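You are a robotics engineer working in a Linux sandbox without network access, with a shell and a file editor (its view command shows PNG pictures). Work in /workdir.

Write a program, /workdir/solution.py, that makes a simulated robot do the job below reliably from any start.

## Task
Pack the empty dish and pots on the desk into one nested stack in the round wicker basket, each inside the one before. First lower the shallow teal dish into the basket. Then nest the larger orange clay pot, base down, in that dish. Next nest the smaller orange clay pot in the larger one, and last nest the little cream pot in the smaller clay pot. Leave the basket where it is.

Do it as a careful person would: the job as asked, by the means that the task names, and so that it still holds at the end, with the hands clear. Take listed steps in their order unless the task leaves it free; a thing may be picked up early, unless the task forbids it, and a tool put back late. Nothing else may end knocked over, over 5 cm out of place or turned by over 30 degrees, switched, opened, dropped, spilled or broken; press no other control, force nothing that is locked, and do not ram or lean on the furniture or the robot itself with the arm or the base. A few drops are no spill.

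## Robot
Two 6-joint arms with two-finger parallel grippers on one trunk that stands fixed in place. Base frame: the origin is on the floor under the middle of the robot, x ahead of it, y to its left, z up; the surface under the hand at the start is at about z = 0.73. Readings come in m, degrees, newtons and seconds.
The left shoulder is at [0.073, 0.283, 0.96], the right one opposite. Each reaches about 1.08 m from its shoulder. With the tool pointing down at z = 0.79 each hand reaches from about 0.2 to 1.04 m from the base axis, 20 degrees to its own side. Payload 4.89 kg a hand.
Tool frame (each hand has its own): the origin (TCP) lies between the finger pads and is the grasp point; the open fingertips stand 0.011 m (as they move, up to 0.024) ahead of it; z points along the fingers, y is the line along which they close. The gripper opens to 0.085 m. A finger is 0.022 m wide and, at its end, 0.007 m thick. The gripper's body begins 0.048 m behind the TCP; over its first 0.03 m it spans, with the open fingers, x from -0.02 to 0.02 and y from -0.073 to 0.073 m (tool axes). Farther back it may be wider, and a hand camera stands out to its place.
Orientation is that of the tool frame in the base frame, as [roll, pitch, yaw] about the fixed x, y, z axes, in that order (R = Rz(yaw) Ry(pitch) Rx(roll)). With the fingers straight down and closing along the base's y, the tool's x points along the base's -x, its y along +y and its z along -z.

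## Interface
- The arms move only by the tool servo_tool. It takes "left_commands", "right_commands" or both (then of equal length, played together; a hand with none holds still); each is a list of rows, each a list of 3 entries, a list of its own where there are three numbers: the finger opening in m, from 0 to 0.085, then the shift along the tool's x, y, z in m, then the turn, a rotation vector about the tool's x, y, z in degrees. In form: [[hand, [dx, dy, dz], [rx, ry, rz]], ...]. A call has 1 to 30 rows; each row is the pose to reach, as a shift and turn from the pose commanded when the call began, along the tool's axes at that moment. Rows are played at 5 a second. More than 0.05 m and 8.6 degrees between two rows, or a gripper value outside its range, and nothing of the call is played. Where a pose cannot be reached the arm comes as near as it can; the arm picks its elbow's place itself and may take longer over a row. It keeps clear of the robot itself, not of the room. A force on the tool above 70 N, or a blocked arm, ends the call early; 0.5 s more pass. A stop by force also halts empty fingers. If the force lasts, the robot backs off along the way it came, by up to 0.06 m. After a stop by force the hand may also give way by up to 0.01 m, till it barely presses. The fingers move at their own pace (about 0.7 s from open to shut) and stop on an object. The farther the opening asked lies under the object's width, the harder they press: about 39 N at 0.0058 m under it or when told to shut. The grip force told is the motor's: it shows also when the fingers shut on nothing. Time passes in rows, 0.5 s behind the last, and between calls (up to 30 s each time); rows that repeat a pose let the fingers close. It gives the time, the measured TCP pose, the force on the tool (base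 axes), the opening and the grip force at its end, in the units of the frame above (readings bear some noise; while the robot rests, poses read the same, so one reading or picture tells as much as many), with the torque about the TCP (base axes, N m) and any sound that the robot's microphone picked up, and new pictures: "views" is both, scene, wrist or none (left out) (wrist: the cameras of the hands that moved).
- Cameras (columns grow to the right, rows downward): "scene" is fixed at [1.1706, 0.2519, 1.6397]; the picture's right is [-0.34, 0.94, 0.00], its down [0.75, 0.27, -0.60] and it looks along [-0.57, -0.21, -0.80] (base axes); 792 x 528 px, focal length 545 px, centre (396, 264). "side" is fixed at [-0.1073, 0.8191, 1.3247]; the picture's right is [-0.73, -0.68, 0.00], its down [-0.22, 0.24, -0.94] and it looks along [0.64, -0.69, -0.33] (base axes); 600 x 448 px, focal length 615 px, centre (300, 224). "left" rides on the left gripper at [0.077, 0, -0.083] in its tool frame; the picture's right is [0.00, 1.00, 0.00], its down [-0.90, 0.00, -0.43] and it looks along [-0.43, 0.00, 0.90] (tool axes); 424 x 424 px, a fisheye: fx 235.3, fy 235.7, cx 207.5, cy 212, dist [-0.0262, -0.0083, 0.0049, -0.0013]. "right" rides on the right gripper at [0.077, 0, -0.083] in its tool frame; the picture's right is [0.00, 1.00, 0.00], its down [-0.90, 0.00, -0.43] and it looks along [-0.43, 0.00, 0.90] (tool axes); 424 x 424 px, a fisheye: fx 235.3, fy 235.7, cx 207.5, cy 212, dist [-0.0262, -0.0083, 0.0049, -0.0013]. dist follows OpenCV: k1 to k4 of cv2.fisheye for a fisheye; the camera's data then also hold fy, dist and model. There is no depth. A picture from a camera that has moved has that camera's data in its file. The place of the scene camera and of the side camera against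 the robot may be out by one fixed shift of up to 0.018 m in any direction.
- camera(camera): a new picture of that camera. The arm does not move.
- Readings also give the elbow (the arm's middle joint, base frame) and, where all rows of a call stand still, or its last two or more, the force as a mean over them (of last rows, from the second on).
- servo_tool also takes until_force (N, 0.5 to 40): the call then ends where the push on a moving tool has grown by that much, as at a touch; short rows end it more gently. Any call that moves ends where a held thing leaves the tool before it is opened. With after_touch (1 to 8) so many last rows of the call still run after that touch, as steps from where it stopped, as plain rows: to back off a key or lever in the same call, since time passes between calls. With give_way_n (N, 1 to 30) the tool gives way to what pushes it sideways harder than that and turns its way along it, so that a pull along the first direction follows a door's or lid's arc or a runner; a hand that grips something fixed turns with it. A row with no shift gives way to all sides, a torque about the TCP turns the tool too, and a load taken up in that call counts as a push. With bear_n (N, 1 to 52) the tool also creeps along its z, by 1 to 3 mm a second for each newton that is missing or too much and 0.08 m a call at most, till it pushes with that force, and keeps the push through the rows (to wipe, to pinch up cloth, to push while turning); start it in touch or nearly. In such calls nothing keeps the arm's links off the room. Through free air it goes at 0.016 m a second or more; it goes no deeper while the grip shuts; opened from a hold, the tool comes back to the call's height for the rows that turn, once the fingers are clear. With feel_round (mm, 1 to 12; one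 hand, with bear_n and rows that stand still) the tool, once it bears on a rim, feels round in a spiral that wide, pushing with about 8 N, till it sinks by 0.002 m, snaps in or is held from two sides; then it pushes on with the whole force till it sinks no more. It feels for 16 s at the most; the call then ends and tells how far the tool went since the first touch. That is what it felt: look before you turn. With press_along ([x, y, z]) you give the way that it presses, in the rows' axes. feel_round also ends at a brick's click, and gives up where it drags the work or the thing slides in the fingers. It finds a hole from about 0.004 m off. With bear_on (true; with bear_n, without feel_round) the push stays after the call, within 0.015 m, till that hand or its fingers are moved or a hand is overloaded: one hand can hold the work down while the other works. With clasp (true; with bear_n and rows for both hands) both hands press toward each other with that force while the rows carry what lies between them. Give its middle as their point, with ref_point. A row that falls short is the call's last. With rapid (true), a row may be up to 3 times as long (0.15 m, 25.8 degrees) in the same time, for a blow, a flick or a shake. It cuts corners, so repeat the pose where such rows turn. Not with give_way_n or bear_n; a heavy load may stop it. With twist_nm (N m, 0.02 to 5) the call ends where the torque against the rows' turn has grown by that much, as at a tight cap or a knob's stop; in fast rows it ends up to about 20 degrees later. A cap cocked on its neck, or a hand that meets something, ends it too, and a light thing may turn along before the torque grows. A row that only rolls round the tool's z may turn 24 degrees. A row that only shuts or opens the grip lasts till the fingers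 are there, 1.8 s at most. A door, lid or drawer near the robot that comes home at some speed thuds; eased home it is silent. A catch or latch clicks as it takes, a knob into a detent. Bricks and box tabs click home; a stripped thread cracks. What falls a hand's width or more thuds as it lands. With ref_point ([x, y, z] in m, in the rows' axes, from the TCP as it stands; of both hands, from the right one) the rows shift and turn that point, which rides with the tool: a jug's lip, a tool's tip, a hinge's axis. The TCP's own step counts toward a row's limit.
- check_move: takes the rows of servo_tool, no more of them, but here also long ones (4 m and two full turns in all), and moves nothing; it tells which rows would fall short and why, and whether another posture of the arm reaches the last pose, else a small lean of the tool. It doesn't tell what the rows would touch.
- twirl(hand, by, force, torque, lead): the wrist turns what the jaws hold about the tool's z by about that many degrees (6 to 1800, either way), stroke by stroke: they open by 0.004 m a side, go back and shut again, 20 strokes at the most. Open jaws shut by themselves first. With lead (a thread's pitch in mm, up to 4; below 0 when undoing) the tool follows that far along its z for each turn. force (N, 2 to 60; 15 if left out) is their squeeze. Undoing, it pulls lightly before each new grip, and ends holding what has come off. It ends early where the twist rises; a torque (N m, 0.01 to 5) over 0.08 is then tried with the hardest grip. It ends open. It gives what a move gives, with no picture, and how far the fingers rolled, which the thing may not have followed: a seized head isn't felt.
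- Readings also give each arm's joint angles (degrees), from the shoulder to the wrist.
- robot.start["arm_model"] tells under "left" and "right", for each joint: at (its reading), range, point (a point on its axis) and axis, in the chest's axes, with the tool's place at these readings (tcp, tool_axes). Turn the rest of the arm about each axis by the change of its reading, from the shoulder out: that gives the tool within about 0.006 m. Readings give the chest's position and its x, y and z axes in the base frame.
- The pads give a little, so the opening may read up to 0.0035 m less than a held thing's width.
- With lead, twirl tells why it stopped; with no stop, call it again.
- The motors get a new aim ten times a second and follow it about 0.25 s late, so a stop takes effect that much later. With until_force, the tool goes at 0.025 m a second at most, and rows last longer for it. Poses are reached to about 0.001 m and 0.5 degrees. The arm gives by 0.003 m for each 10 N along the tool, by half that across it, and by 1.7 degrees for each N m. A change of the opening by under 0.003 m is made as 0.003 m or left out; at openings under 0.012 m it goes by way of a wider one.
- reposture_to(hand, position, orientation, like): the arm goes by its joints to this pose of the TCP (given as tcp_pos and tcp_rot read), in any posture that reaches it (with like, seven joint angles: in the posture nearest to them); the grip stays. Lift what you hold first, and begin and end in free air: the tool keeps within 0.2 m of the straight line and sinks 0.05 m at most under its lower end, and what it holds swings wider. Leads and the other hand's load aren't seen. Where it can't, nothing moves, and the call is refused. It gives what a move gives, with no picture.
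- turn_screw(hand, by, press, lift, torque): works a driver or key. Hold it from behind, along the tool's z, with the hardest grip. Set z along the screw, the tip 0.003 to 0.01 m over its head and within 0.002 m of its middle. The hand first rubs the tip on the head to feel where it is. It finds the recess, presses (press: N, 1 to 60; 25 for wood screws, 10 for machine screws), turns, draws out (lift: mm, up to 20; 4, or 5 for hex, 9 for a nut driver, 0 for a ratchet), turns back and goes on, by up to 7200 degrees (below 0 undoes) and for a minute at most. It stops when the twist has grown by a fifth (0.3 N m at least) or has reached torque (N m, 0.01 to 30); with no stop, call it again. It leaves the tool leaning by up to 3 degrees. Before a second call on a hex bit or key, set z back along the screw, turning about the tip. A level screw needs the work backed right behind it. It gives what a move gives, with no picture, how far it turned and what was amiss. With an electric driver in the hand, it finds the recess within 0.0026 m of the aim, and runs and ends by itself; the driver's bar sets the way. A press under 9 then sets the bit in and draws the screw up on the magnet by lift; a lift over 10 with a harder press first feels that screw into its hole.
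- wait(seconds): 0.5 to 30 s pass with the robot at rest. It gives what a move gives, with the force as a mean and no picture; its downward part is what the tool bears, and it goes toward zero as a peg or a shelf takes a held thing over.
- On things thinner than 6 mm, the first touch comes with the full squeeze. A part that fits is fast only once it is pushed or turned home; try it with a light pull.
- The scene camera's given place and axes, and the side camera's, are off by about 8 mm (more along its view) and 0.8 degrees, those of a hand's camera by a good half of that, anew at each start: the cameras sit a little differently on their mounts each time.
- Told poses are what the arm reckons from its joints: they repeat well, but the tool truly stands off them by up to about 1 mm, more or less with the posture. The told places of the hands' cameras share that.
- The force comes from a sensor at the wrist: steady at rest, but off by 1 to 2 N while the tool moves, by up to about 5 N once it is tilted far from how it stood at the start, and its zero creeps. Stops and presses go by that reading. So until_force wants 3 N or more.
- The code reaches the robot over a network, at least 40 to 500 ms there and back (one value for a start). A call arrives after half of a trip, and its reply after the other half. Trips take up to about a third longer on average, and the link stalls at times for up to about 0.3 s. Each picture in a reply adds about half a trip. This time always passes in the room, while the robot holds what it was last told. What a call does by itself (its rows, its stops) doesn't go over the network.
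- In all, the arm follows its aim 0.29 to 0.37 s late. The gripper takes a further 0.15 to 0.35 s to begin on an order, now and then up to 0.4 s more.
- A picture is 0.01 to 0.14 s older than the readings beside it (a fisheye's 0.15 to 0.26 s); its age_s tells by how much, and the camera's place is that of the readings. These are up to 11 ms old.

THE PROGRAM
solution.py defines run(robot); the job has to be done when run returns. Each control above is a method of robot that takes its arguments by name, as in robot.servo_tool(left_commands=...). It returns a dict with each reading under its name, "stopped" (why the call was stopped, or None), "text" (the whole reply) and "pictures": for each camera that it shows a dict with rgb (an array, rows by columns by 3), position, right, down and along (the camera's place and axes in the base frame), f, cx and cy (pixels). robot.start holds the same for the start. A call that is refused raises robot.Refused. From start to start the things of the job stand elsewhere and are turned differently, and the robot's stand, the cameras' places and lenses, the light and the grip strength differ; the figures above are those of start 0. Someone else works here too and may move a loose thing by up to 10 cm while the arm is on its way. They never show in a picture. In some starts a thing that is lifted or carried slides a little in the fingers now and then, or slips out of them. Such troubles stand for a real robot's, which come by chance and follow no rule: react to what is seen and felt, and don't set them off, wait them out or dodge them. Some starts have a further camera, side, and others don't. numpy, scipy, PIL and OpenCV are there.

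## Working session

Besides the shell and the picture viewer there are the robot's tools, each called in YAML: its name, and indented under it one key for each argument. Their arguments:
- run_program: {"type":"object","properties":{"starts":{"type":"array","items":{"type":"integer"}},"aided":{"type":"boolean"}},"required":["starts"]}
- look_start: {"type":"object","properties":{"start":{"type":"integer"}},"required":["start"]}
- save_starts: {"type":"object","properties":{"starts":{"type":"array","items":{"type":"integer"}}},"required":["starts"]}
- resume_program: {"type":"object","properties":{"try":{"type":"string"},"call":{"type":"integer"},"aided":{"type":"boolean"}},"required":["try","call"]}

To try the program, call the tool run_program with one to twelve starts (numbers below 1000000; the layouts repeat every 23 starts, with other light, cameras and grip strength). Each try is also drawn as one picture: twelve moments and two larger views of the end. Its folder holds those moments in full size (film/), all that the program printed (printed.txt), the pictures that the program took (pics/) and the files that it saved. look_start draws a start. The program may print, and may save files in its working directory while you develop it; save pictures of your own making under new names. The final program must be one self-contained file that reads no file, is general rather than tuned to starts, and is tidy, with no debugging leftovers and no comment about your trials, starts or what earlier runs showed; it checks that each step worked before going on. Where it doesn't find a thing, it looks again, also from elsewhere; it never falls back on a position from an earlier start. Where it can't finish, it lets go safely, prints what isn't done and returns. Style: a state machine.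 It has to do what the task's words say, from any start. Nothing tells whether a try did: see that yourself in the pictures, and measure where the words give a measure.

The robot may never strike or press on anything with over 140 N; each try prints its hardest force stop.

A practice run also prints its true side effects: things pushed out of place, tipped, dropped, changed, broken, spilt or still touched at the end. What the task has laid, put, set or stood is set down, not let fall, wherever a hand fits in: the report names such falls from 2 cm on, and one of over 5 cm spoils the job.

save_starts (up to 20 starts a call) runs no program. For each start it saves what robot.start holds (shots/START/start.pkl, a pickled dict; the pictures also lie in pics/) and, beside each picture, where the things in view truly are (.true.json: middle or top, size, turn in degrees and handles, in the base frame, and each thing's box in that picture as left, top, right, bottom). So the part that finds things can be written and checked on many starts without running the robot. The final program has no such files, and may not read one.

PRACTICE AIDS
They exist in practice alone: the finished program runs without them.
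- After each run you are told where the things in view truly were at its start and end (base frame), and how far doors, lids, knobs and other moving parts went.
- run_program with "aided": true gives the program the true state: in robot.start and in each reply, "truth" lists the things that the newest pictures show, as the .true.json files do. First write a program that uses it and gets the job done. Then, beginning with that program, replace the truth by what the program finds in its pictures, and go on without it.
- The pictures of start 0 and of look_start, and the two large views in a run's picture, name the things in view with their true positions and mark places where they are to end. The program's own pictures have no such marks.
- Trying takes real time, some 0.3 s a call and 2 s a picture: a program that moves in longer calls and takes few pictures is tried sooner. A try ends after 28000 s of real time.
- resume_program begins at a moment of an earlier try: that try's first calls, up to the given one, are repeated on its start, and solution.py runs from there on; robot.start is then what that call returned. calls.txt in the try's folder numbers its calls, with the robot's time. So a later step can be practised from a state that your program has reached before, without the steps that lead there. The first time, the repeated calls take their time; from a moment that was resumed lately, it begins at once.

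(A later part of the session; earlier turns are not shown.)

View /workdir/dev/out/scenes_a.jpg

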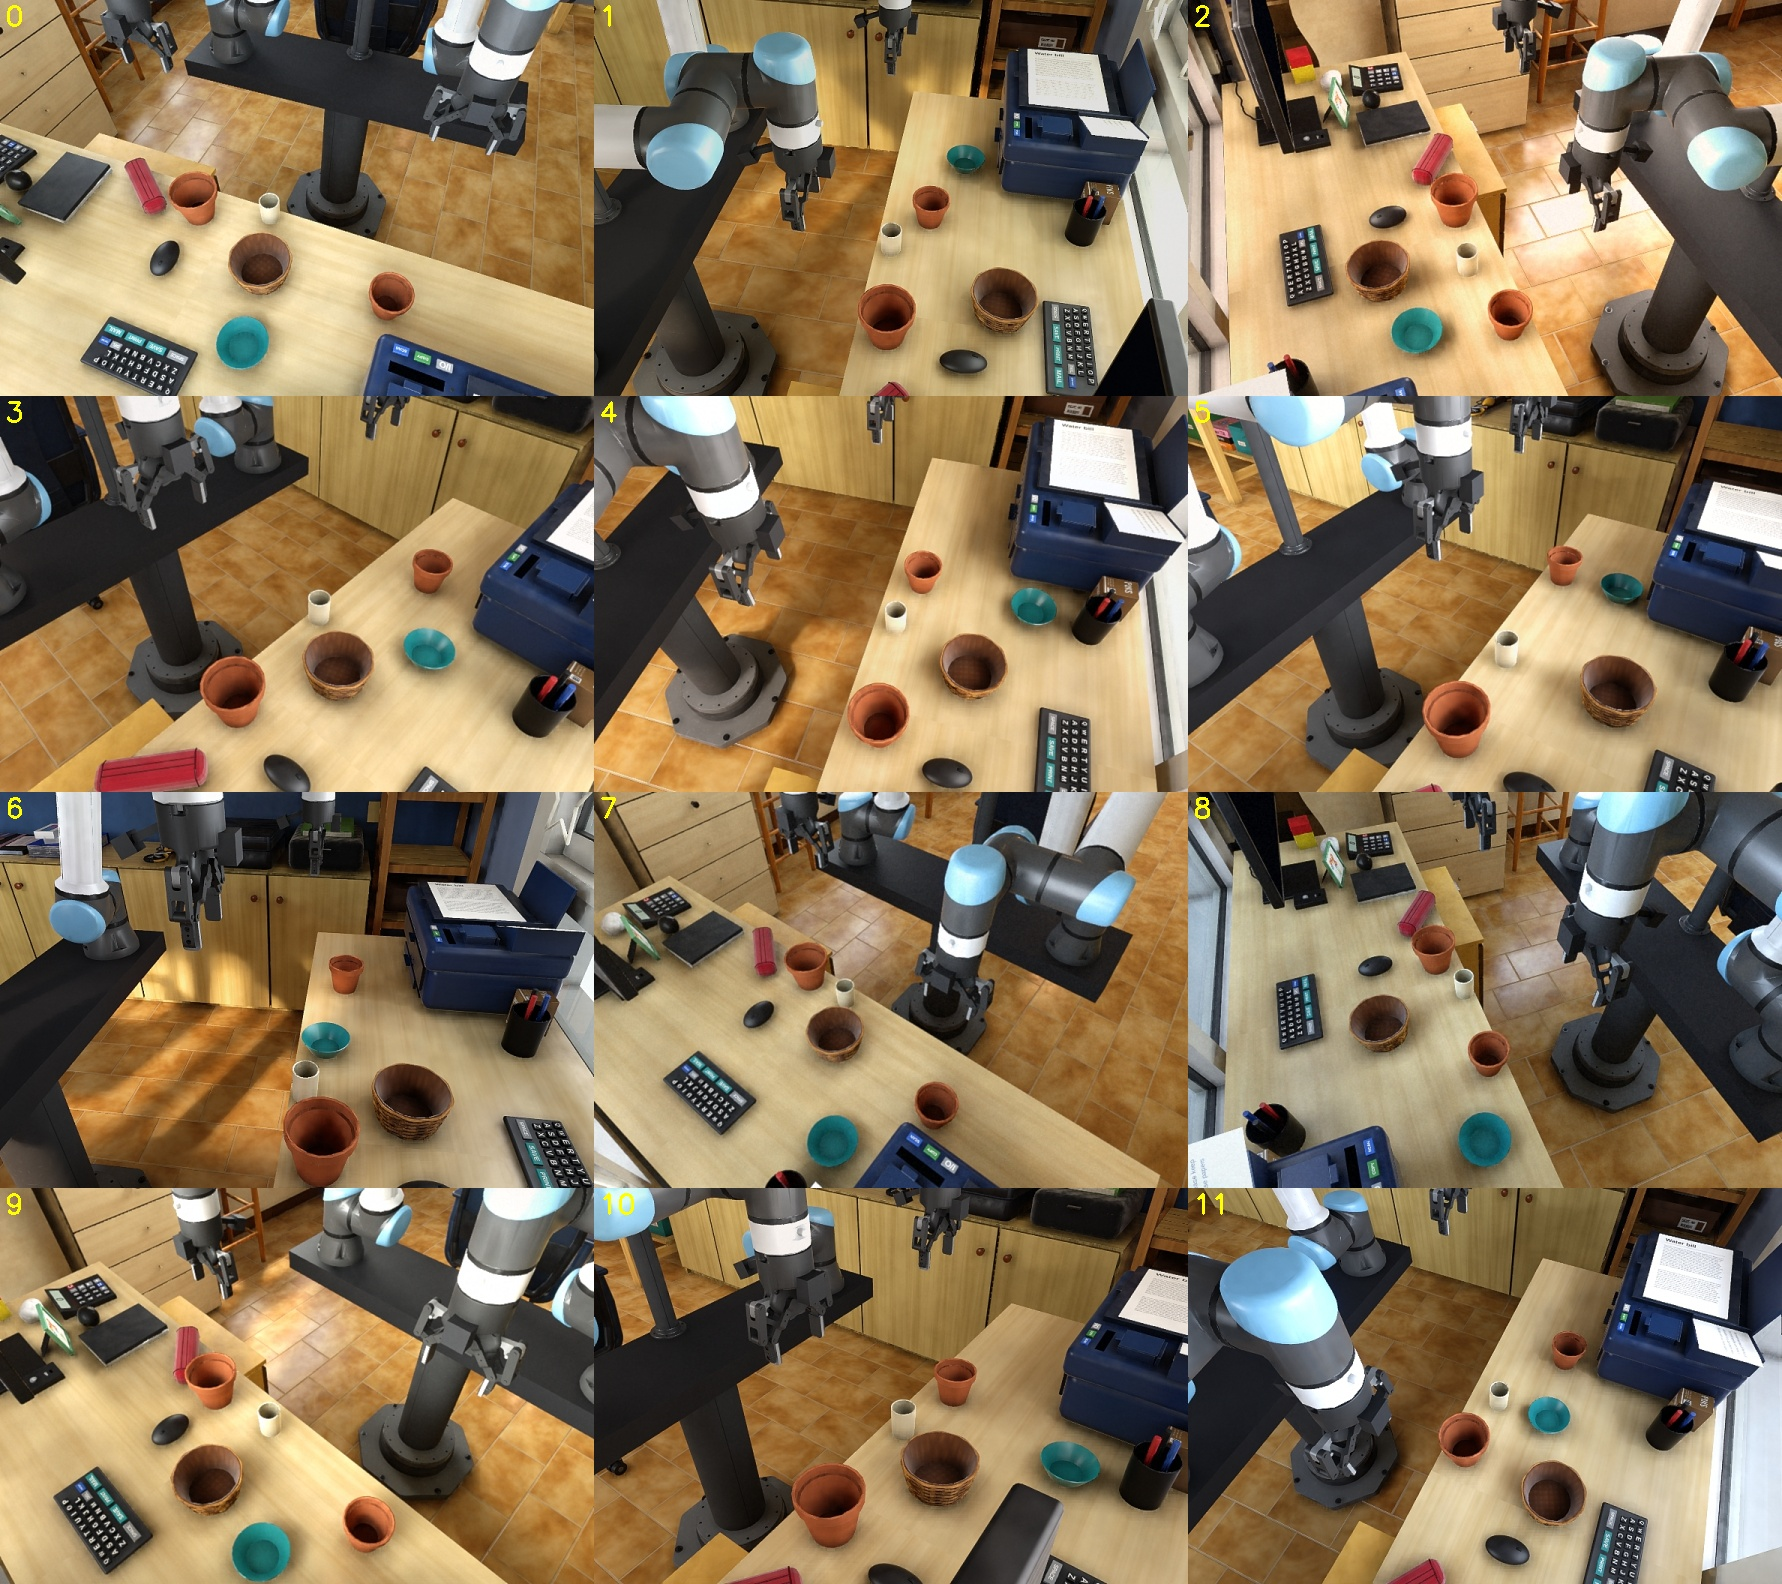

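View /workdir/dev/out/scenes_b.jpg

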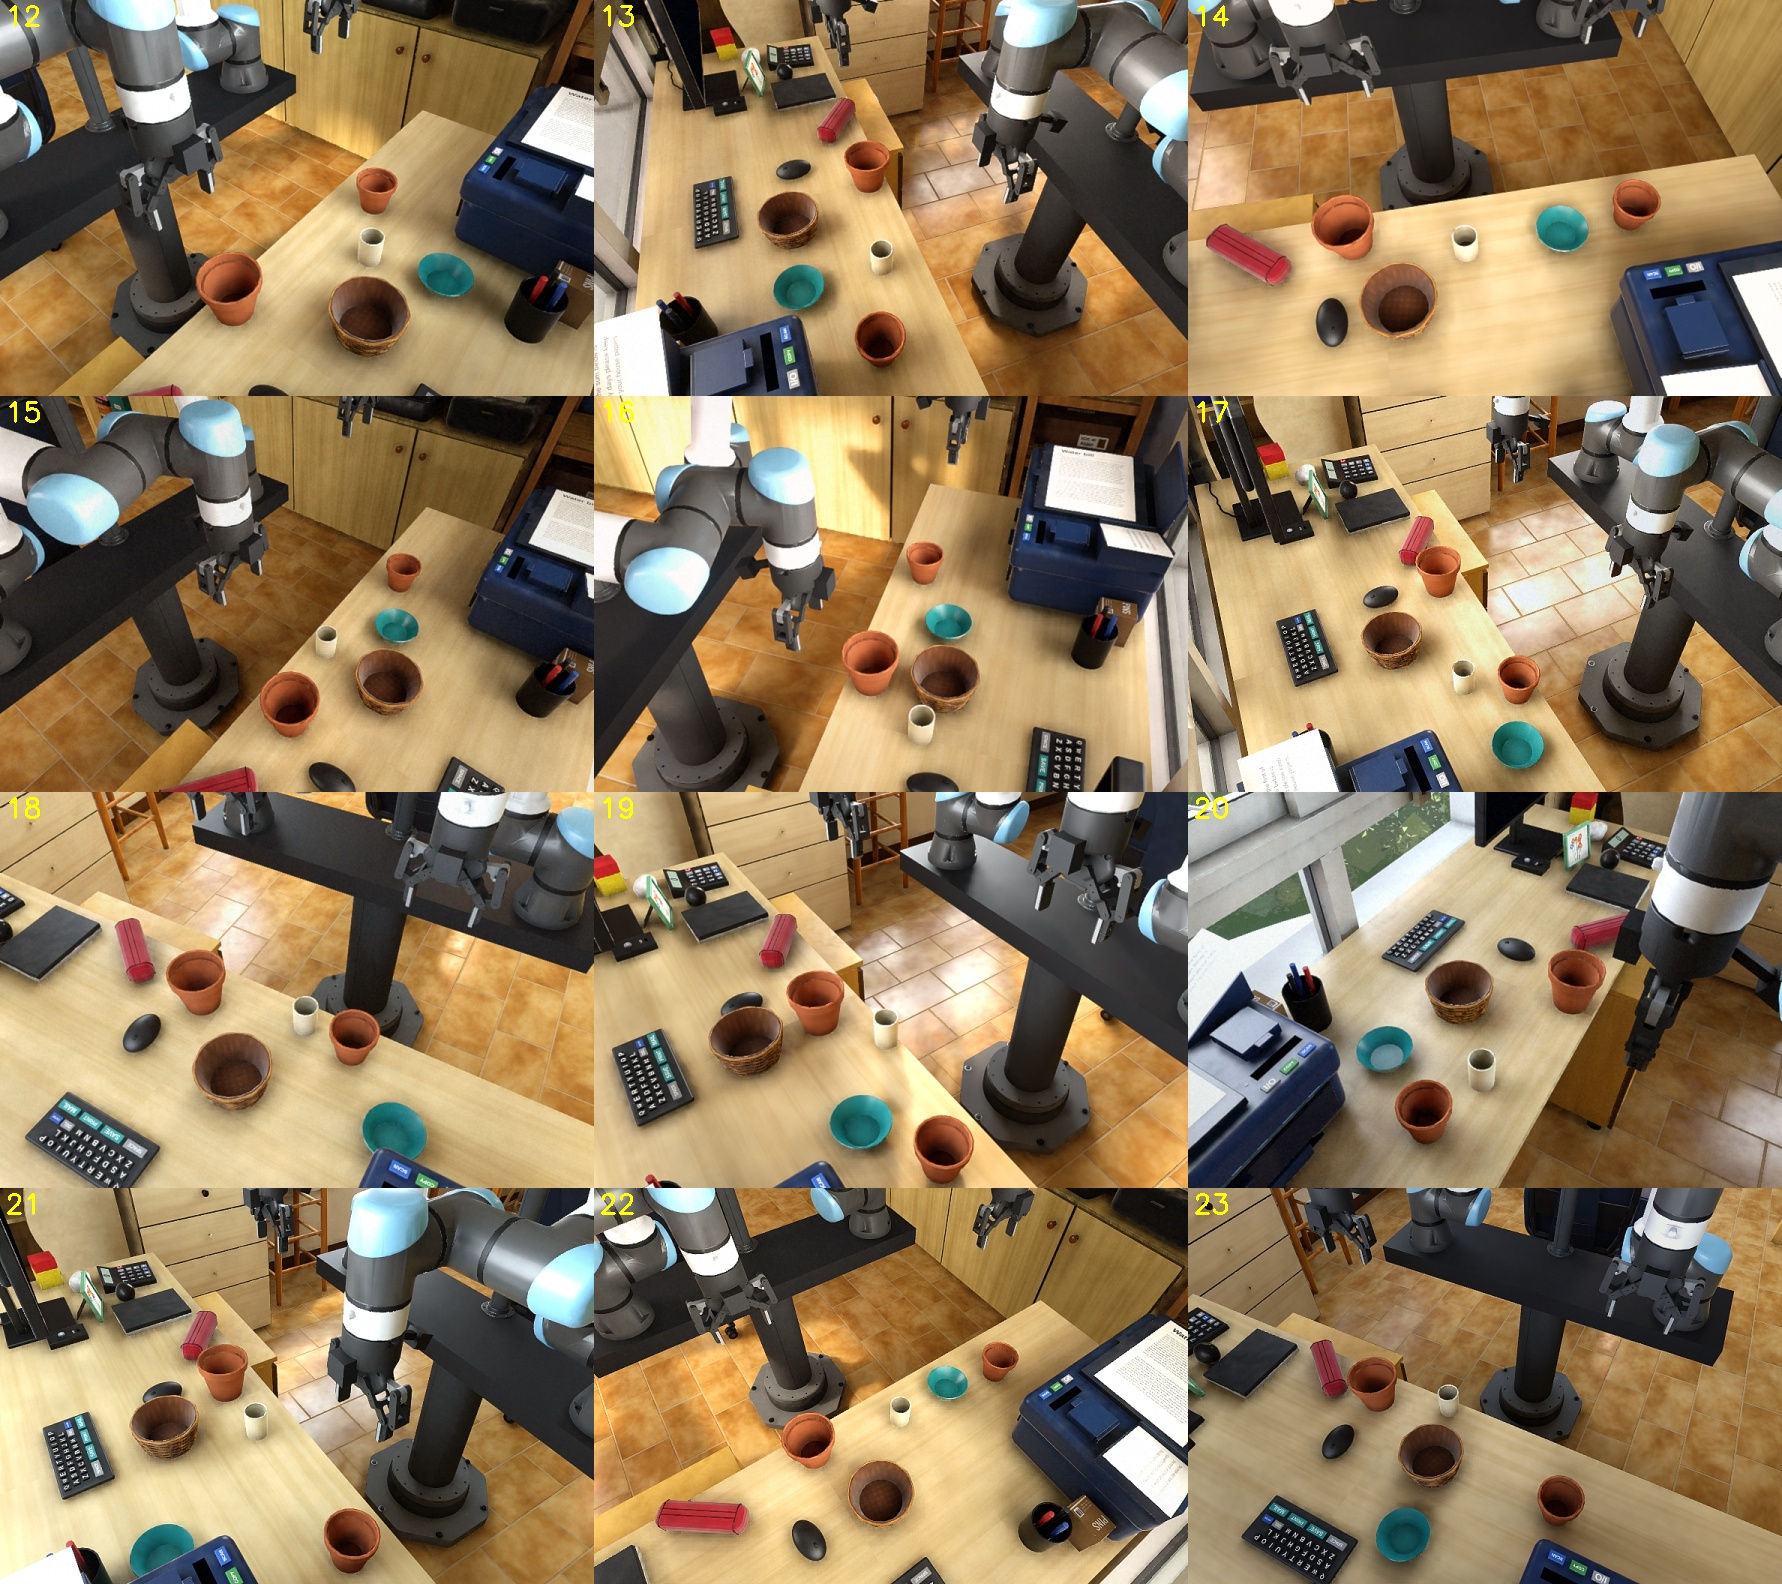

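```bash
cd /workdir; python3 -c "
import cv2,numpy as np,json
rows={}
for i in range(40):
  for cam in ('side','scene'):
    T=json.load(open(f'shots/{i}/pics/000_{cam}.true.json'))['things']
    for t in T:
        if 'size' not in t or 'mouse' in t['name']: continue
        k=(t['name'],t['size'][0])
        l,tp,r,b=t['box']
        c=json.load(open(f'shots/{i}/pics/000_{cam}.json'))
        d=np.array(t['centre'])-c['position']; el=np.degrees(np.arcsin(-d[2]/np.linalg.norm(d)))
        rows.setdefault(k,[]).append((c['f']/np.linalg.norm(d),el,i,cam,t['box']))
out=[]
for k,v in rows.items():
    sel=sorted([x for x in v if x[1]<32],reverse=True)[:3]+sorted(v,reverse=True)[:3]
    ims=[]
    for s,el,i,cam,(l,tp,r,b) in sel:
        im=cv2.imread(f'shots/{i}/pics/000_{cam}.png'); im=cv2.copyMakeBorder(im,100,100,100,100,0)
        cx,cy=(l+r)//2+100,(tp+b)//2+100; h=int(max(r-l,b-tp)*0.6)
        c=cv2.resize(im[cy-h:cy+h,cx-h:cx+h],(280,280),interpolation=cv2.INTER_CUBIC); cv2.putText(c,f'{i} {cam} el{el:.0f}',(3,15),0,0.5,(0,255,255),1); ims.append(c)
    while len(ims)<6: ims.append(np.zeros((280,280,3),np.uint8))
    out.append(np.hstack(ims))
cv2.imwrite('dev/out/zoom.jpg',np.vstack(out))
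"
```

```text
(no output)
```

View /workdir/dev/out/zoom.jpg

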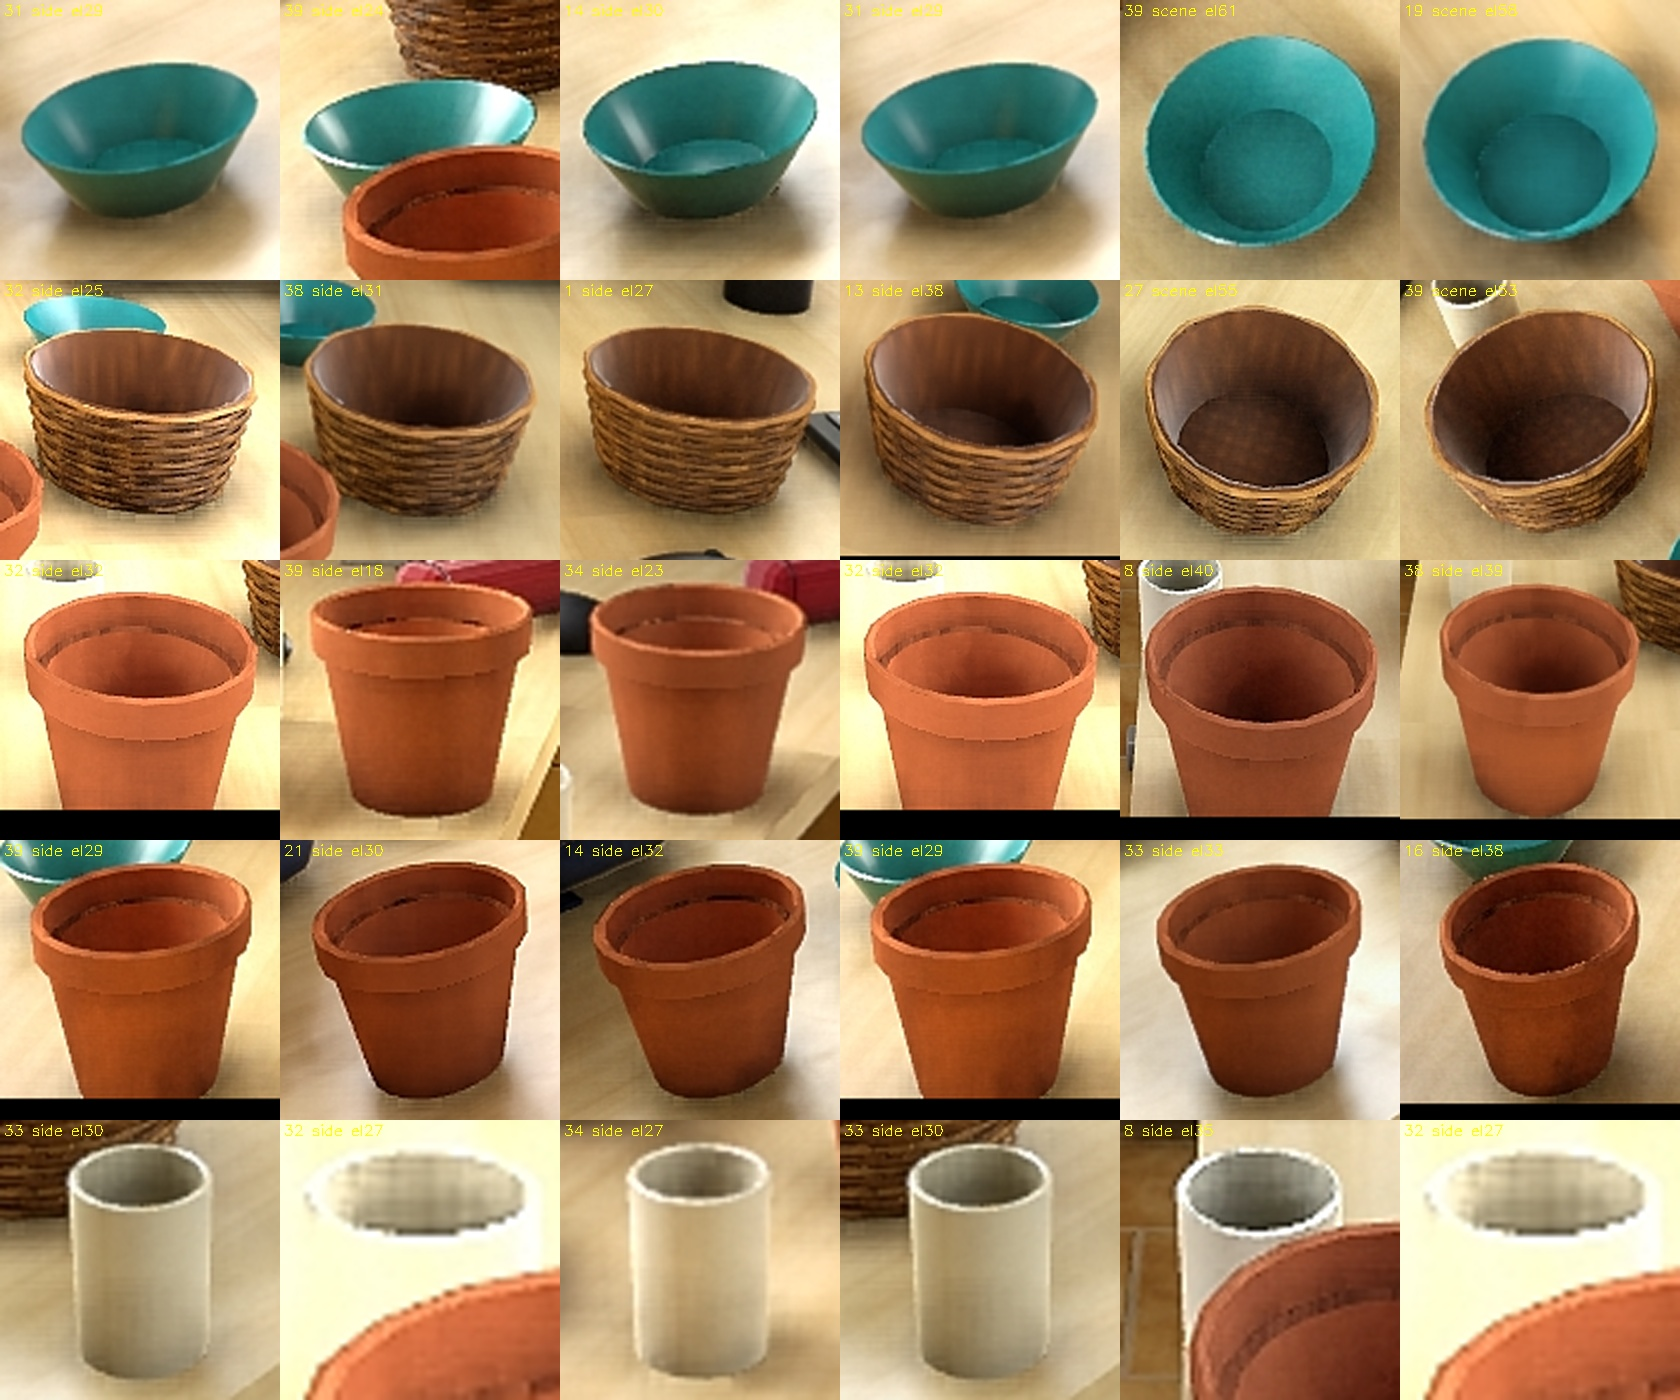

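```bash
cd /workdir; cat > dev/xlib.py <<'EOF'
import numpy as np, cv2, pickle, time
from scipy.spatial.transform import Rotation as Rot

def unit(v):
    v=np.asarray(v,float); return v/np.linalg.norm(v)
def rz(d): return Rot.from_euler('z',d,degrees=True).as_matrix()
DOWN=np.diag([-1.,1.,-1.])
def tool(yaw=0,lean_x=0,lean_y=0):
    return rz(yaw)@DOWN@Rot.from_rotvec([lean_x,lean_y,0],degrees=True).as_matrix()
class Arm:
    def __init__(s,robot,side):
        s.robot=robot; s.side=side; s.grip=0.085; s.take(robot.start)
    def take(s,r):
        s.r=r
        s.p=np.array(r[s.side+'_tcp_pos'],float)
        s.R=Rot.from_euler('xyz',r[s.side+'_tcp_rot'],degrees=True).as_matrix()
        s.f=np.array(r[s.side+'_contact_force']); s.m=np.array(r[s.side+'_moment']); s.w=r[s.side+'_gripper_width']; s.gf=r[s.side+'_gripper_force']; s.q=r[s.side+'_joint angles']
        return r
    def rows(s,way,step=0.04,turn=7.5):
        rows=[]; p,R=s.p,s.R
        for p1,R1 in way:
            p1=np.asarray(p1,float); R1=R if R1 is None else R1
            rv=Rot.from_matrix(R.T@R1).as_rotvec()
            n=max(1,int(np.ceil(max(np.linalg.norm(p1-p)/step,np.degrees(np.linalg.norm(rv))/turn))))
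            for k in range(1,n+1):
                pk=p+(p1-p)*k/n; Rk=R@Rot.from_rotvec(rv*k/n).as_matrix()
                rows.append([s.grip,(s.R.T@(pk-s.p)).tolist(),Rot.from_matrix(s.R.T@Rk).as_rotvec(degrees=True).tolist()])
            p,R=p1,R1
        return rows
    def go(s,p,R=None,grip=None,step=0.04,turn=7.5,views='none',hold=0,**kw):
        if grip is not None: s.grip=grip
        R=s.R if R is None else R
        while True:
            rows=s.rows([(p,R)],step,turn)
            last=len(rows)+hold<=30
            rows=rows+[rows[-1]]*hold if last else rows[:max(1,min(30,len(rows)-1))]
            r=s.take(s.robot.servo_tool(**{s.side+'_commands':rows},views=views if last else 'none',**kw))
            if last or r['stopped']: return r
    def fingers(s,w,n=5,views='none'):
        s.grip=w
        return s.take(s.robot.servo_tool(**{s.side+'_commands':[[w,[0,0,0],[0,0,0]]]*n},views=views))
    def say(s,tag):
        print(tag,'t',s.r['clock'],'p',s.p.round(4),'rot',s.r[s.side+'_tcp_rot'],'f',s.f,'m',s.m,'w',s.w,'gf',s.gf,'stop',s.r['stopped'])
def truth(r):
    out={}
    for t in r['truth'] if isinstance(r['truth'],list) else r['truth']['things']:
        if 'size' not in t: continue
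        n={'sorting dish':'dish','wicker pot':'basket','brush pot':'cream'}.get(t['name'])
        if t['name']=='clay flower pot': n='large' if max(t['size'])>0.11 else 'small'
        if n: out[n]=t
    return out
EOF
cat > dev/x1.py <<'EOF'
def run(robot):
    print(robot.start['truth'])
    T=truth(robot.start)
    L=Arm(robot,'left'); Rr=Arm(robot,'right')
    def look(a,n,h=0.06,yaws=(0,),back=0.0):
        c=np.array(T[n]['centre']); top=T[n]['foot_top_z'][1]
        for y in yaws:
            R=tool(y)
            p=np.array([c[0],c[1],top+h])+R[:,0]*back
            if np.linalg.norm(p[:2]-a.p[:2])>0.08:
                a.go([a.p[0],a.p[1],0.97]); a.go([p[0],p[1],0.97],R)
            r=a.go(p,R,hold=2,views='wrist'); a.say(n)
        return r
    r=look(L,'small',0.06,(0,-80,80)); print(r['text']); print(r.keys())
    look(L,'cream',0.06,(0,-80,80))
    look(L,'basket',0.06,(0,-80,80))
    # touch the floor of the basket and of the desk
    c=np.array(T['basket']['centre'])
    L.go([c[0],c[1],0.86],tool(0),grip=0.0)
    r=L.go([c[0],c[1],0.74],step=0.005,until_force=3,views='wrist'); L.say('basket floor'); print(r['text'])
    L.go([c[0],c[1],0.90])
    L.go([0.75,0.17,0.90]); L.go([0.75,0.17,0.80])
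    r=L.go([0.75,0.17,0.74],step=0.005,until_force=3); L.say('desk')
    L.go([0.75,0.17,0.90],grip=0.085)
    look(L,'dish',0.07,(0,-40),back=0.05)
    L.go([0.7,0.2,1.0],tool(0)); L.go([0.6,0.35,1.1],tool(0))
    look(Rr,'large',0.06,(0,-80,80))
    c=np.array(T['large']['centre'])
    Rr.go([c[0],c[1],0.90],tool(0),grip=0.03)
    Rr.fingers(0.0,views='wrist')
    Rr.go([c[0],c[1],1.0])
    r=robot.check_move(right_commands=[[0.08,[-0.5,0,0],[0,0,0]]]); print(r)
EOF
cat dev/xlib.py dev/x1.py > solution.py
```

```text
(no output)
```

run_program:
  starts: [0]
  aided: true

```text
start 0: the program ran to its end; ended at 93 s after 37 calls; force stops 0; side effects: none; picture: runs/003_start0/film.png
truly, at the start (base frame, m): sorting dish middle [0.95, 0.045, 0.748], turned -78.0 degrees; wicker pot middle [0.775, 0.009, 0.766], turned -17.0 degrees; clay flower pot middle [0.674, -0.217, 0.781], turned 142.0 degrees; clay flower pot middle [0.754, 0.307, 0.771], turned -131.0 degrees; brush pot middle [0.617, -0.037, 0.765], turned 177.0 degrees; printer scan key middle [0.907, 0.338, 0.922], slid to -0.0 (shut 0.0, open 0.002); printer copy key middle [0.907, 0.374, 0.922], slid to -0.0 (shut 0.0, open 0.002); printer power key middle [0.907, 0.41, 0.922], slid to -0.0 (shut 0.0, open 0.002); pencil case middle [0.66, -0.39, 0.759]; ink hatch middle [0.996, 0.365, 0.936], turned to -0.0 degrees (shut 0.0, open 95.0)
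truly, at the end (base frame, m): sorting dish middle [0.95, 0.045, 0.748], turned -78.0 degrees; wicker pot middle [0.775, 0.009, 0.766], turned -17.0 degrees; clay flower pot middle [0.674, -0.217, 0.781], turned 142.0 degrees; clay flower pot middle [0.806, 0.344, 0.771], turned -130.0 degrees; brush pot middle [0.617, -0.037, 0.765], turned 177.0 degrees; computer mouse middle [0.829, -0.224, 0.747], turned -86.0 degrees; pencil case middle [0.66, -0.39, 0.759]; printer scan key middle [0.907, 0.338, 0.922], slid to -0.0 (shut 0.0, open 0.002); printer copy key middle [0.907, 0.374, 0.922], slid to -0.0 (shut 0.0, open 0.002); printer power key middle [0.907, 0.41, 0.922], slid to -0.0 (shut 0.0, open 0.002); ink hatch middle [0.996, 0.365, 0.936], turned to -0.0 degrees (shut 0.0, open 95.0); keyboard mail key middle [1.023, -0.228, 0.746], slid to -0.0 (shut 0.0, open 0.002); keyboard print key middle [1.023, -0.176, 0.746], slid to -0.0 (shut 0.0, open 0.002); keyboard save key middle [1.023, -0.124, 0.746], slid to -0.0 (shut 0.0, open 0.002); printer output flap middle [0.886, 0.535, 0.814], turned to 0.0 degrees (shut 0.0, open 90.0)
truly, parts that move: printer scan key slides from 0 (shut) to 2 (open) mm: -0 at the start, -0 to -0 on the way, -0 at the end; printer copy key slides from 0 (shut) to 2 (open) mm: -0 at the start, -0 to -0 on the way, -0 at the end; printer power key slides from 0 (shut) to 2 (open) mm: -0 at the start, -0 to -0 on the way, -0 at the end; ink hatch turns from 0 (shut) to 95 (open) degrees: -0 at the start, -0 to -0 on the way, -0 at the end; printer output flap turns from 0 (shut) to 90 (open) degrees: 0 at the start, 0 to 0 on the way, 0 at the end; paper cassette slides from 0 (shut) to 280 (open) mm: 0 at the start, 0 to 0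 on the way, 0 at the end; keyboard space key slides from 0 (shut) to 2 (open) mm: -0 at the start, -0 to -0 on the way, -0 at the end; keyboard save key slides from 0 (shut) to 2 (open) mm: -0 at the start, -0 to -0 on the way, -0 at the end
78.0, 'tilt': 0, 'foot_top_z': [0.73, 0.766]}, {'name': 'wicker pot', 'centre': [0.775, 0.009, 0.766], 'size': [0.14, 0.133, 0.071], 'yaw': -17.0, 'tilt': 0, 'foot_top_z': [0.73, 0.801]}, {'name': 'clay flower pot', 'centre': [0.674, -0.217, 0.781], 'size': [0.121, 0.121, 0.103], 'yaw': 142.0, 'tilt': 0, 'foot_top_z': [0.73, 0.833]}, {'name': 'clay flower pot', 'centre': [0.806, 0.344, 0.771], 'size': [0.096, 0.096, 0.082], 'yaw': -130.0, 'tilt': 0, 'foot_top_z': [0.73, 0.812]}, {'name': 'brush pot', 'centre': [0.617, -0.037, 0.765], 'size': [0.052, 0.049, 0.07], 'yaw': 177.0, 'tilt': 0, 'foot_top_z': [0.73, 0.8]}, {'name': 'computer mouse', 'centre': [0.829, -0.224, 0.747], 'size': [0.06, 0.1, 0.036], 'yaw': -86.0, 'tilt': 17, 'foot_top_z': [0.72, 0.775]}, {'name': 'pencil case', 'centre': [0.66, -0.39, 0.759], 'corners': [[0.733, -0.335, 0.758], [0.696, -0.306, 0.758], [0.587, -0.445, 0.758], [0.624, -0.474, 0.758]], 'top_z': 0.786}, {'name': 'printer scan key', 'centre': [0.907, 0.338, 0.922], 'handles': [[0.907, 0.338, 0.925]], 'moves': 'slides', 'axis': [0.0, 0.0, -1.0], 'now': -0.0, 'shut_open': [0.0, 0.002]}, {'name': 'printer copy key', 'centre': [0.907, 0.374, 0.922], 'handles': [[0.907, 0.374, 0.925]], 'moves': 'slides', 'axis': [0.0, 0.0, -1.0], 'now': -0.0, 'shut_open': [0.0, 0.002]}, {'name': 'printer power key', 'centre': [0.907, 0.41, 0.922], 'handles': [[0.907, 0.41, 0.925]], 'moves': 'slides', 'axis': [0.0, 0.0, -1.0], 'now': -0.0, 'shut_open': [0.0, 0.002]}, {'name': 'ink hatch', 'centre': [0.996, 0.365, 0.936], 'handles':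 [[0.961, 0.365, 0.94]], 'moves': 'turns', 'axis': [0.0, 1.0, 0.0], 'pivot': [1.038, 0.365, 0.942], 'now': -0.0, 'shut_open': [0.0, 95.0]}, {'name': 'keyboard mail key', 'centre': [1.023, -0.228, 0.746], 'handles': [[1.023, -0.228, 0.749]], 'moves': 'slides', 'axis': [0.0, 0.0, -1.0], 'now': -0.0, 'shut_open': [0.0, 0.002]}, {'name': 'keyboard print key', 'centre': [1.023, -0.176, 0.746], 'handles': [[1.023, -0.176, 0.749]], 'moves': 'slides', 'axis': [0.0, 0.0, -1.0], 'now': -0.0, 'shut_open': [0.0, 0.002]}, {'name': 'keyboard save key', 'centre': [1.023, -0.124, 0.746], 'handles': [[1.023, -0.124, 0.749]], 'moves': 'slides', 'axis': [0.0, 0.0, -1.0], 'now': -0.0, 'shut_open': [0.0, 0.002]}, {'name': 'printer output flap', 'centre': [0.886, 0.535, 0.814], 'handles': [[0.875, 0.535, 0.838]], 'moves': 'turns', 'axis': [0.0, -1.0, 0.0], 'pivot': [0.89, 0.535, 0.777], 'now': 0.0, 'shut_open': [0.0, 90.0]}], 'pictures': {}}
```

```bash
cd /workdir; ls runs/003_start0 runs/003_start0/pics; cut -c1-260 runs/003_start0/printed.txt | grep -v "^\[{" | head -90; head -c 1500 runs/003_start0/calls.txt
```

```text
runs/003_start0:
calls.txt
film
film.png
pics
printed.txt
solution.py

runs/003_start0/pics:
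000_left.json
000_left.png
000_right.json
000_right.png
000_scene.json
000_scene.png
000_side.json
000_side.png
003_left.json
003_left.png
004_left.json
004_left.png
006_left.json
006_left.png
010_left.json
010_left.png
012_left.json
012_left.png
013_left.json
013_left.png
017_left.json
017_left.png
019_left.json
019_left.png
020_left.json
020_left.png
023_left.json
023_left.png
033_left.json
033_left.png
035_left.json
035_left.png
042_right.json
042_right.png
043_right.json
043_right.png
045_right.json
045_right.png
048_right.json
048_right.png
small t 4.8 p [0.7544 0.3074 0.8726] rot [-180.0, 0.0, 180.0] f [0.1 0.2 0.3] m [-0.01  0.01  0.02] w 0.0853 gf 0.2 stop None
small t 8.1 p [0.7541 0.3071 0.872 ] rot [179.8, 0.1, 99.9] f [ 0.   0.1 -0.3] m [-0.01  0.01  0.  ] w 0.0853 gf 0.0 stop None
small t 13.7 p [0.7541 0.3074 0.8719] rot [180.0, 0.1, -99.8] f [ 0.1 -0.1 -0.3] m [0.03 0.   0.01] w 0.0853 gf 0.0 stop None
clock: 13.7
left_tcp_pos: [0.7541, 0.3074, 0.8719]
left_tcp_rot: [180.0, 0.1, -99.8]
left_contact_force: [0.1, -0.1, -0.3]
left_mean force: [-0.01, -0.12, -0.28]
left_moment: [0.03, 0.0, 0.01]
left_gripper_width: 0.0853
left_gripper_force: 0.0
left_joint angles: [-1.7, 35.7, 0.0, 83.6, 119.3, 90.1, 78.4]
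left_elbow: [0.3079, 0.4209, 1.305]
right_tcp_pos: [0.5952, -0.2959, 1.1279]
right_tcp_rot: [-180.0, 0.0, 180.0]
right_contact_force: [0.6, 0.2, -0.2]
right_mean force: [0.56, 0.24, 0.1]
right_moment: [-0.04, 0.09, 0.01]
right_gripper_width: 0.0853
right_gripper_force: 0.0
right_joint angles: [-1.1, 5.5, 0.0, 86.4, 91.9, 90.0, -1.0]
right_elbow: [0.101, -0.414, 1.3829]
left joints allow a turn about the tool's z of: [250.0, -90.0]
chest position: [0.0001, -0.0001, 0.9601]
chest axes: [[1.0, 0.0, 0.0], [0.0, 1.0, 0.0], [0.0, 0.0, 1.0]]
dict_keys(['stopped', 'text', 'clock', 'left_tcp_pos', 'left_tcp_rot', 'left_contact_force', 'left_mean force', 'left_moment', 'left_gripper_width', 'left_gripper_force', 'left_joint angles', 'left_elbow', 'right_tcp_pos', 'right_tcp_rot', 'right_contact_force
cream t 19.6 p [ 0.6171 -0.037   0.8608] rot [-179.8, 0.0, -179.5] f [0. 0. 0.] m [ 0.01 -0.02  0.  ] w 0.0853 gf 0.1 stop None
cream t 22.9 p [ 0.6175 -0.0369  0.86  ] rot [-179.7, 0.0, 99.7] f [ 0.2 -0.3 -0.4] m [0.04 0.   0.  ] w 0.0853 gf 0.1 stop None
cream t 28.4 p [ 0.6173 -0.0374  0.8599] rot [-179.8, 0.0, -99.8] f [0.3 0.1 0. ] m [-0.01  0.04  0.  ] w 0.0853 gf 0.1 stop None
basket t 34.3 p [0.7752 0.0087 0.8606] rot [-179.8, 0.3, 179.6] f [-0.2 -0.1 -0.1] m [ 0.   -0.05  0.01] w 0.0853 gf 0.0 stop None
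basket t 37.6 p [0.7755 0.0093 0.8609] rot [-179.9, 0.1, 100.2] f [-0.2  0.  -0.1] m [ 0.01 -0.04  0.  ] w 0.0853 gf 0.1 stop None
basket t 43.1 p [0.7747 0.009  0.8611] rot [179.9, 0.2, -99.8] f [0.1 0.  0.1] m [ 0.    0.02 -0.01] w 0.0853 gf 0.1 stop None
basket floor t 51.2 p [0.7745 0.0096 0.7584] rot [-180.0, 0.2, 179.9] f [-0.4 -0.5  1.8] m [ 0.08 -0.01  0.01] w 0.0 gf 28.7 stop stopped in row 23 (left hand): the force on the tool changed by as much as was asked; the commanded pose now lies on the row's lin
clock: 51.2
left_tcp_pos: [0.7745, 0.0096, 0.7584]
left_tcp_rot: [-180.0, 0.2, 179.9]
left_contact_force: [-0.4, -0.5, 1.8]
left_moment: [0.08, -0.01, 0.01]
left_gripper_width: 0.0
left_gripper_force: 28.7
left_joint angles: [20.5, 58.9, 0.0, 58.4, 117.5, 90.1, 20.5]
left_elbow: [0.3981, 0.2858, 1.18]
right_tcp_pos: [0.5952, -0.2957, 1.1279]
right_tcp_rot: [-180.0, 0.0, 180.0]
right_contact_force: [0.4, 0.3, -0.3]
right_moment: [-0.04, 0.05, 0.01]
right_gripper_width: 0.0853
right_gripper_force: 0.0
right_joint angles: [-1.0, 5.6, 0.0, 86.4, 91.9, 90.0, -1.0]
right_elbow: [0.101, -0.414, 1.3829]
left joints allow a turn about the tool's z of: [190.0, -150.0]
chest position: [0.0001, -0.0001, 0.9601]
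chest axes: [[1.0, 0.0, 0.0], [0.0, 1.0, 0.0], [0.0, 0.0, 1.0]]
stopped in row 23 (left hand): the force on the tool changed by as much as was asked; the commanded pose now lies on the row's line, as far along as the tool got
desk t 58.7 p [0.7502 0.17   0.7537] rot [-180.0, 0.2, 179.9] f [-0.2 -0.4  1.1] m [0.05 0.   0.  ] w 0.0 gf 31.5 stop stopped in row 12 (left hand): the force on the tool changed by as much as was asked; the commanded pose now lies on the row's line, as far a
dish t 65.0 p [0.8992 0.0459 0.8361] rot [-179.8, 0.2, 180.0] f [ 0.  -0.1  0.1] m [ 0.   -0.01  0.01] w 0.0853 gf 0.0 stop None
dish t 67.7 p [0.9119 0.0771 0.8358] rot [180.0, 0.0, 140.0] f [-0.4 -0.5 -0.1] m [ 0.08 -0.09 -0.01] w 0.0853 gf 0.1 stop None
large t 77.8 p [ 0.6739 -0.2161  0.8931] rot [-180.0, 0.0, 180.0] f [0.2 0.3 0. ] m [-0.06  0.02  0.  ] w 0.0853 gf 0.0 stop None
large t 81.1 p [ 0.6744 -0.2171  0.8931] rot [-179.9, 0.0, 100.0] f [ 0.3  0.6 -0.1] m [-0.08  0.03  0.  ] w 0.0853 gf 0.1 stop None
large t 86.7 p [ 0.6743 -0.2171  0.8925] rot [179.9, 0.1, -100.1] f [0.4 0.5 0.3] m [-0.07  0.05  0.01] w 0.0853 gf 0.1 stop None
{'stopped': None, 'text': 'right hand would fall short: row 1 (row 1: joint 3 at its end (1 is at the shoulder); short by 0.259 m and 0.0 degrees; no clear posture reaches the last pose from here)', 'right hand would fall short': 'row 1 (row 1: joint 3 at its 
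1 1.5 s servo_tool
2 3.2 s servo_tool
3 4.8 s servo_tool
4 8.1 s servo_tool
5 13.7 s servo_tool
6 14.9 s servo_tool
7 18.0 s servo_tool
8 19.6 s servo_tool
9 22.9 s servo_tool
10 28.4 s servo_tool
11 29.8 s servo_tool
12 32.6 s servo_tool
13 34.3 s servo_tool
14 37.6 s servo_tool
15 43.1 s servo_tool
16 46.0 s servo_tool
17 51.2 s servo_tool
18 52.7 s servo_tool
19 54.4 s servo_tool
20 55.7 s servo_tool
21 58.7 s servo_tool
22 60.1 s servo_tool
23 61.2 s servo_tool
24 63.0 s servo_tool
25 65.0 s servo_tool
26 67.7 s servo_tool
27 70.0 s servo_tool
28 71.9 s servo_tool
29 73.4 s servo_tool
30 75.5 s servo_tool
31 77.8 s servo_tool
32 81.1 s servo_tool
33 86.7 s servo_tool
34 89.6 s servo_tool
35 91.6 s servo_tool
36 92.9 s servo_tool
37 93.0 s check_move
```

View /workdir/runs/003_start0/film.png

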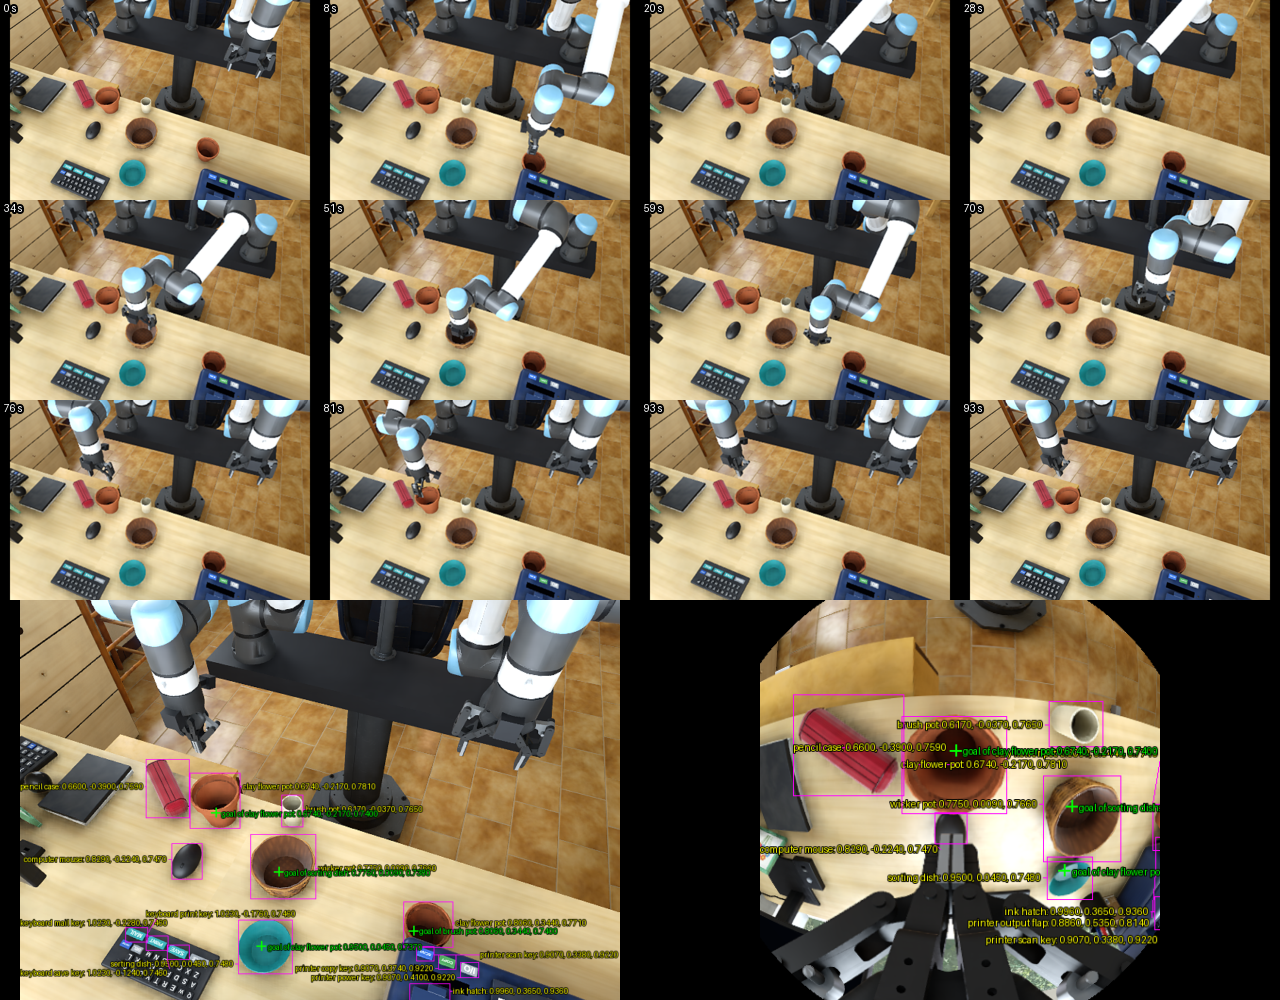

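```bash
cd /workdir; cat > dev/sheet.py <<'EOF'
import sys,cv2,numpy as np,os
def sheet(files,out,cols=4,size=None,labels=None):
    ims=[]
    for k,f in enumerate(files):
        im=cv2.imread(f) if isinstance(f,str) else f.copy()
        if size: im=cv2.resize(im,size,interpolation=cv2.INTER_AREA if size[0]<im.shape[1] else cv2.INTER_CUBIC)
        lab=labels[k] if labels else (os.path.basename(f)[:-4] if isinstance(f,str) else '')
        cv2.putText(im,lab,(3,14),0,0.5,(0,255,255),1); ims.append(im)
    H=max(i.shape[0] for i in ims); W=max(i.shape[1] for i in ims)
    ims=[cv2.copyMakeBorder(i,0,H-i.shape[0],0,W-i.shape[1],0) for i in ims]
    while len(ims)%cols: ims.append(np.zeros_like(ims[0]))
    cv2.imwrite(out,np.vstack([np.hstack(ims[r:r+cols]) for r in range(0,len(ims),cols)]),[cv2.IMWRITE_JPEG_QUALITY,90])
if __name__=='__main__':
    sheet(sys.argv[3:],sys.argv[1],int(sys.argv[2]))
EOF
python3 dev/sheet.py dev/out/s.jpg 4 $(ls runs/003_start0/pics/0*_{left,right}.png | grep -v 000_)
```

```text
(no output)
```

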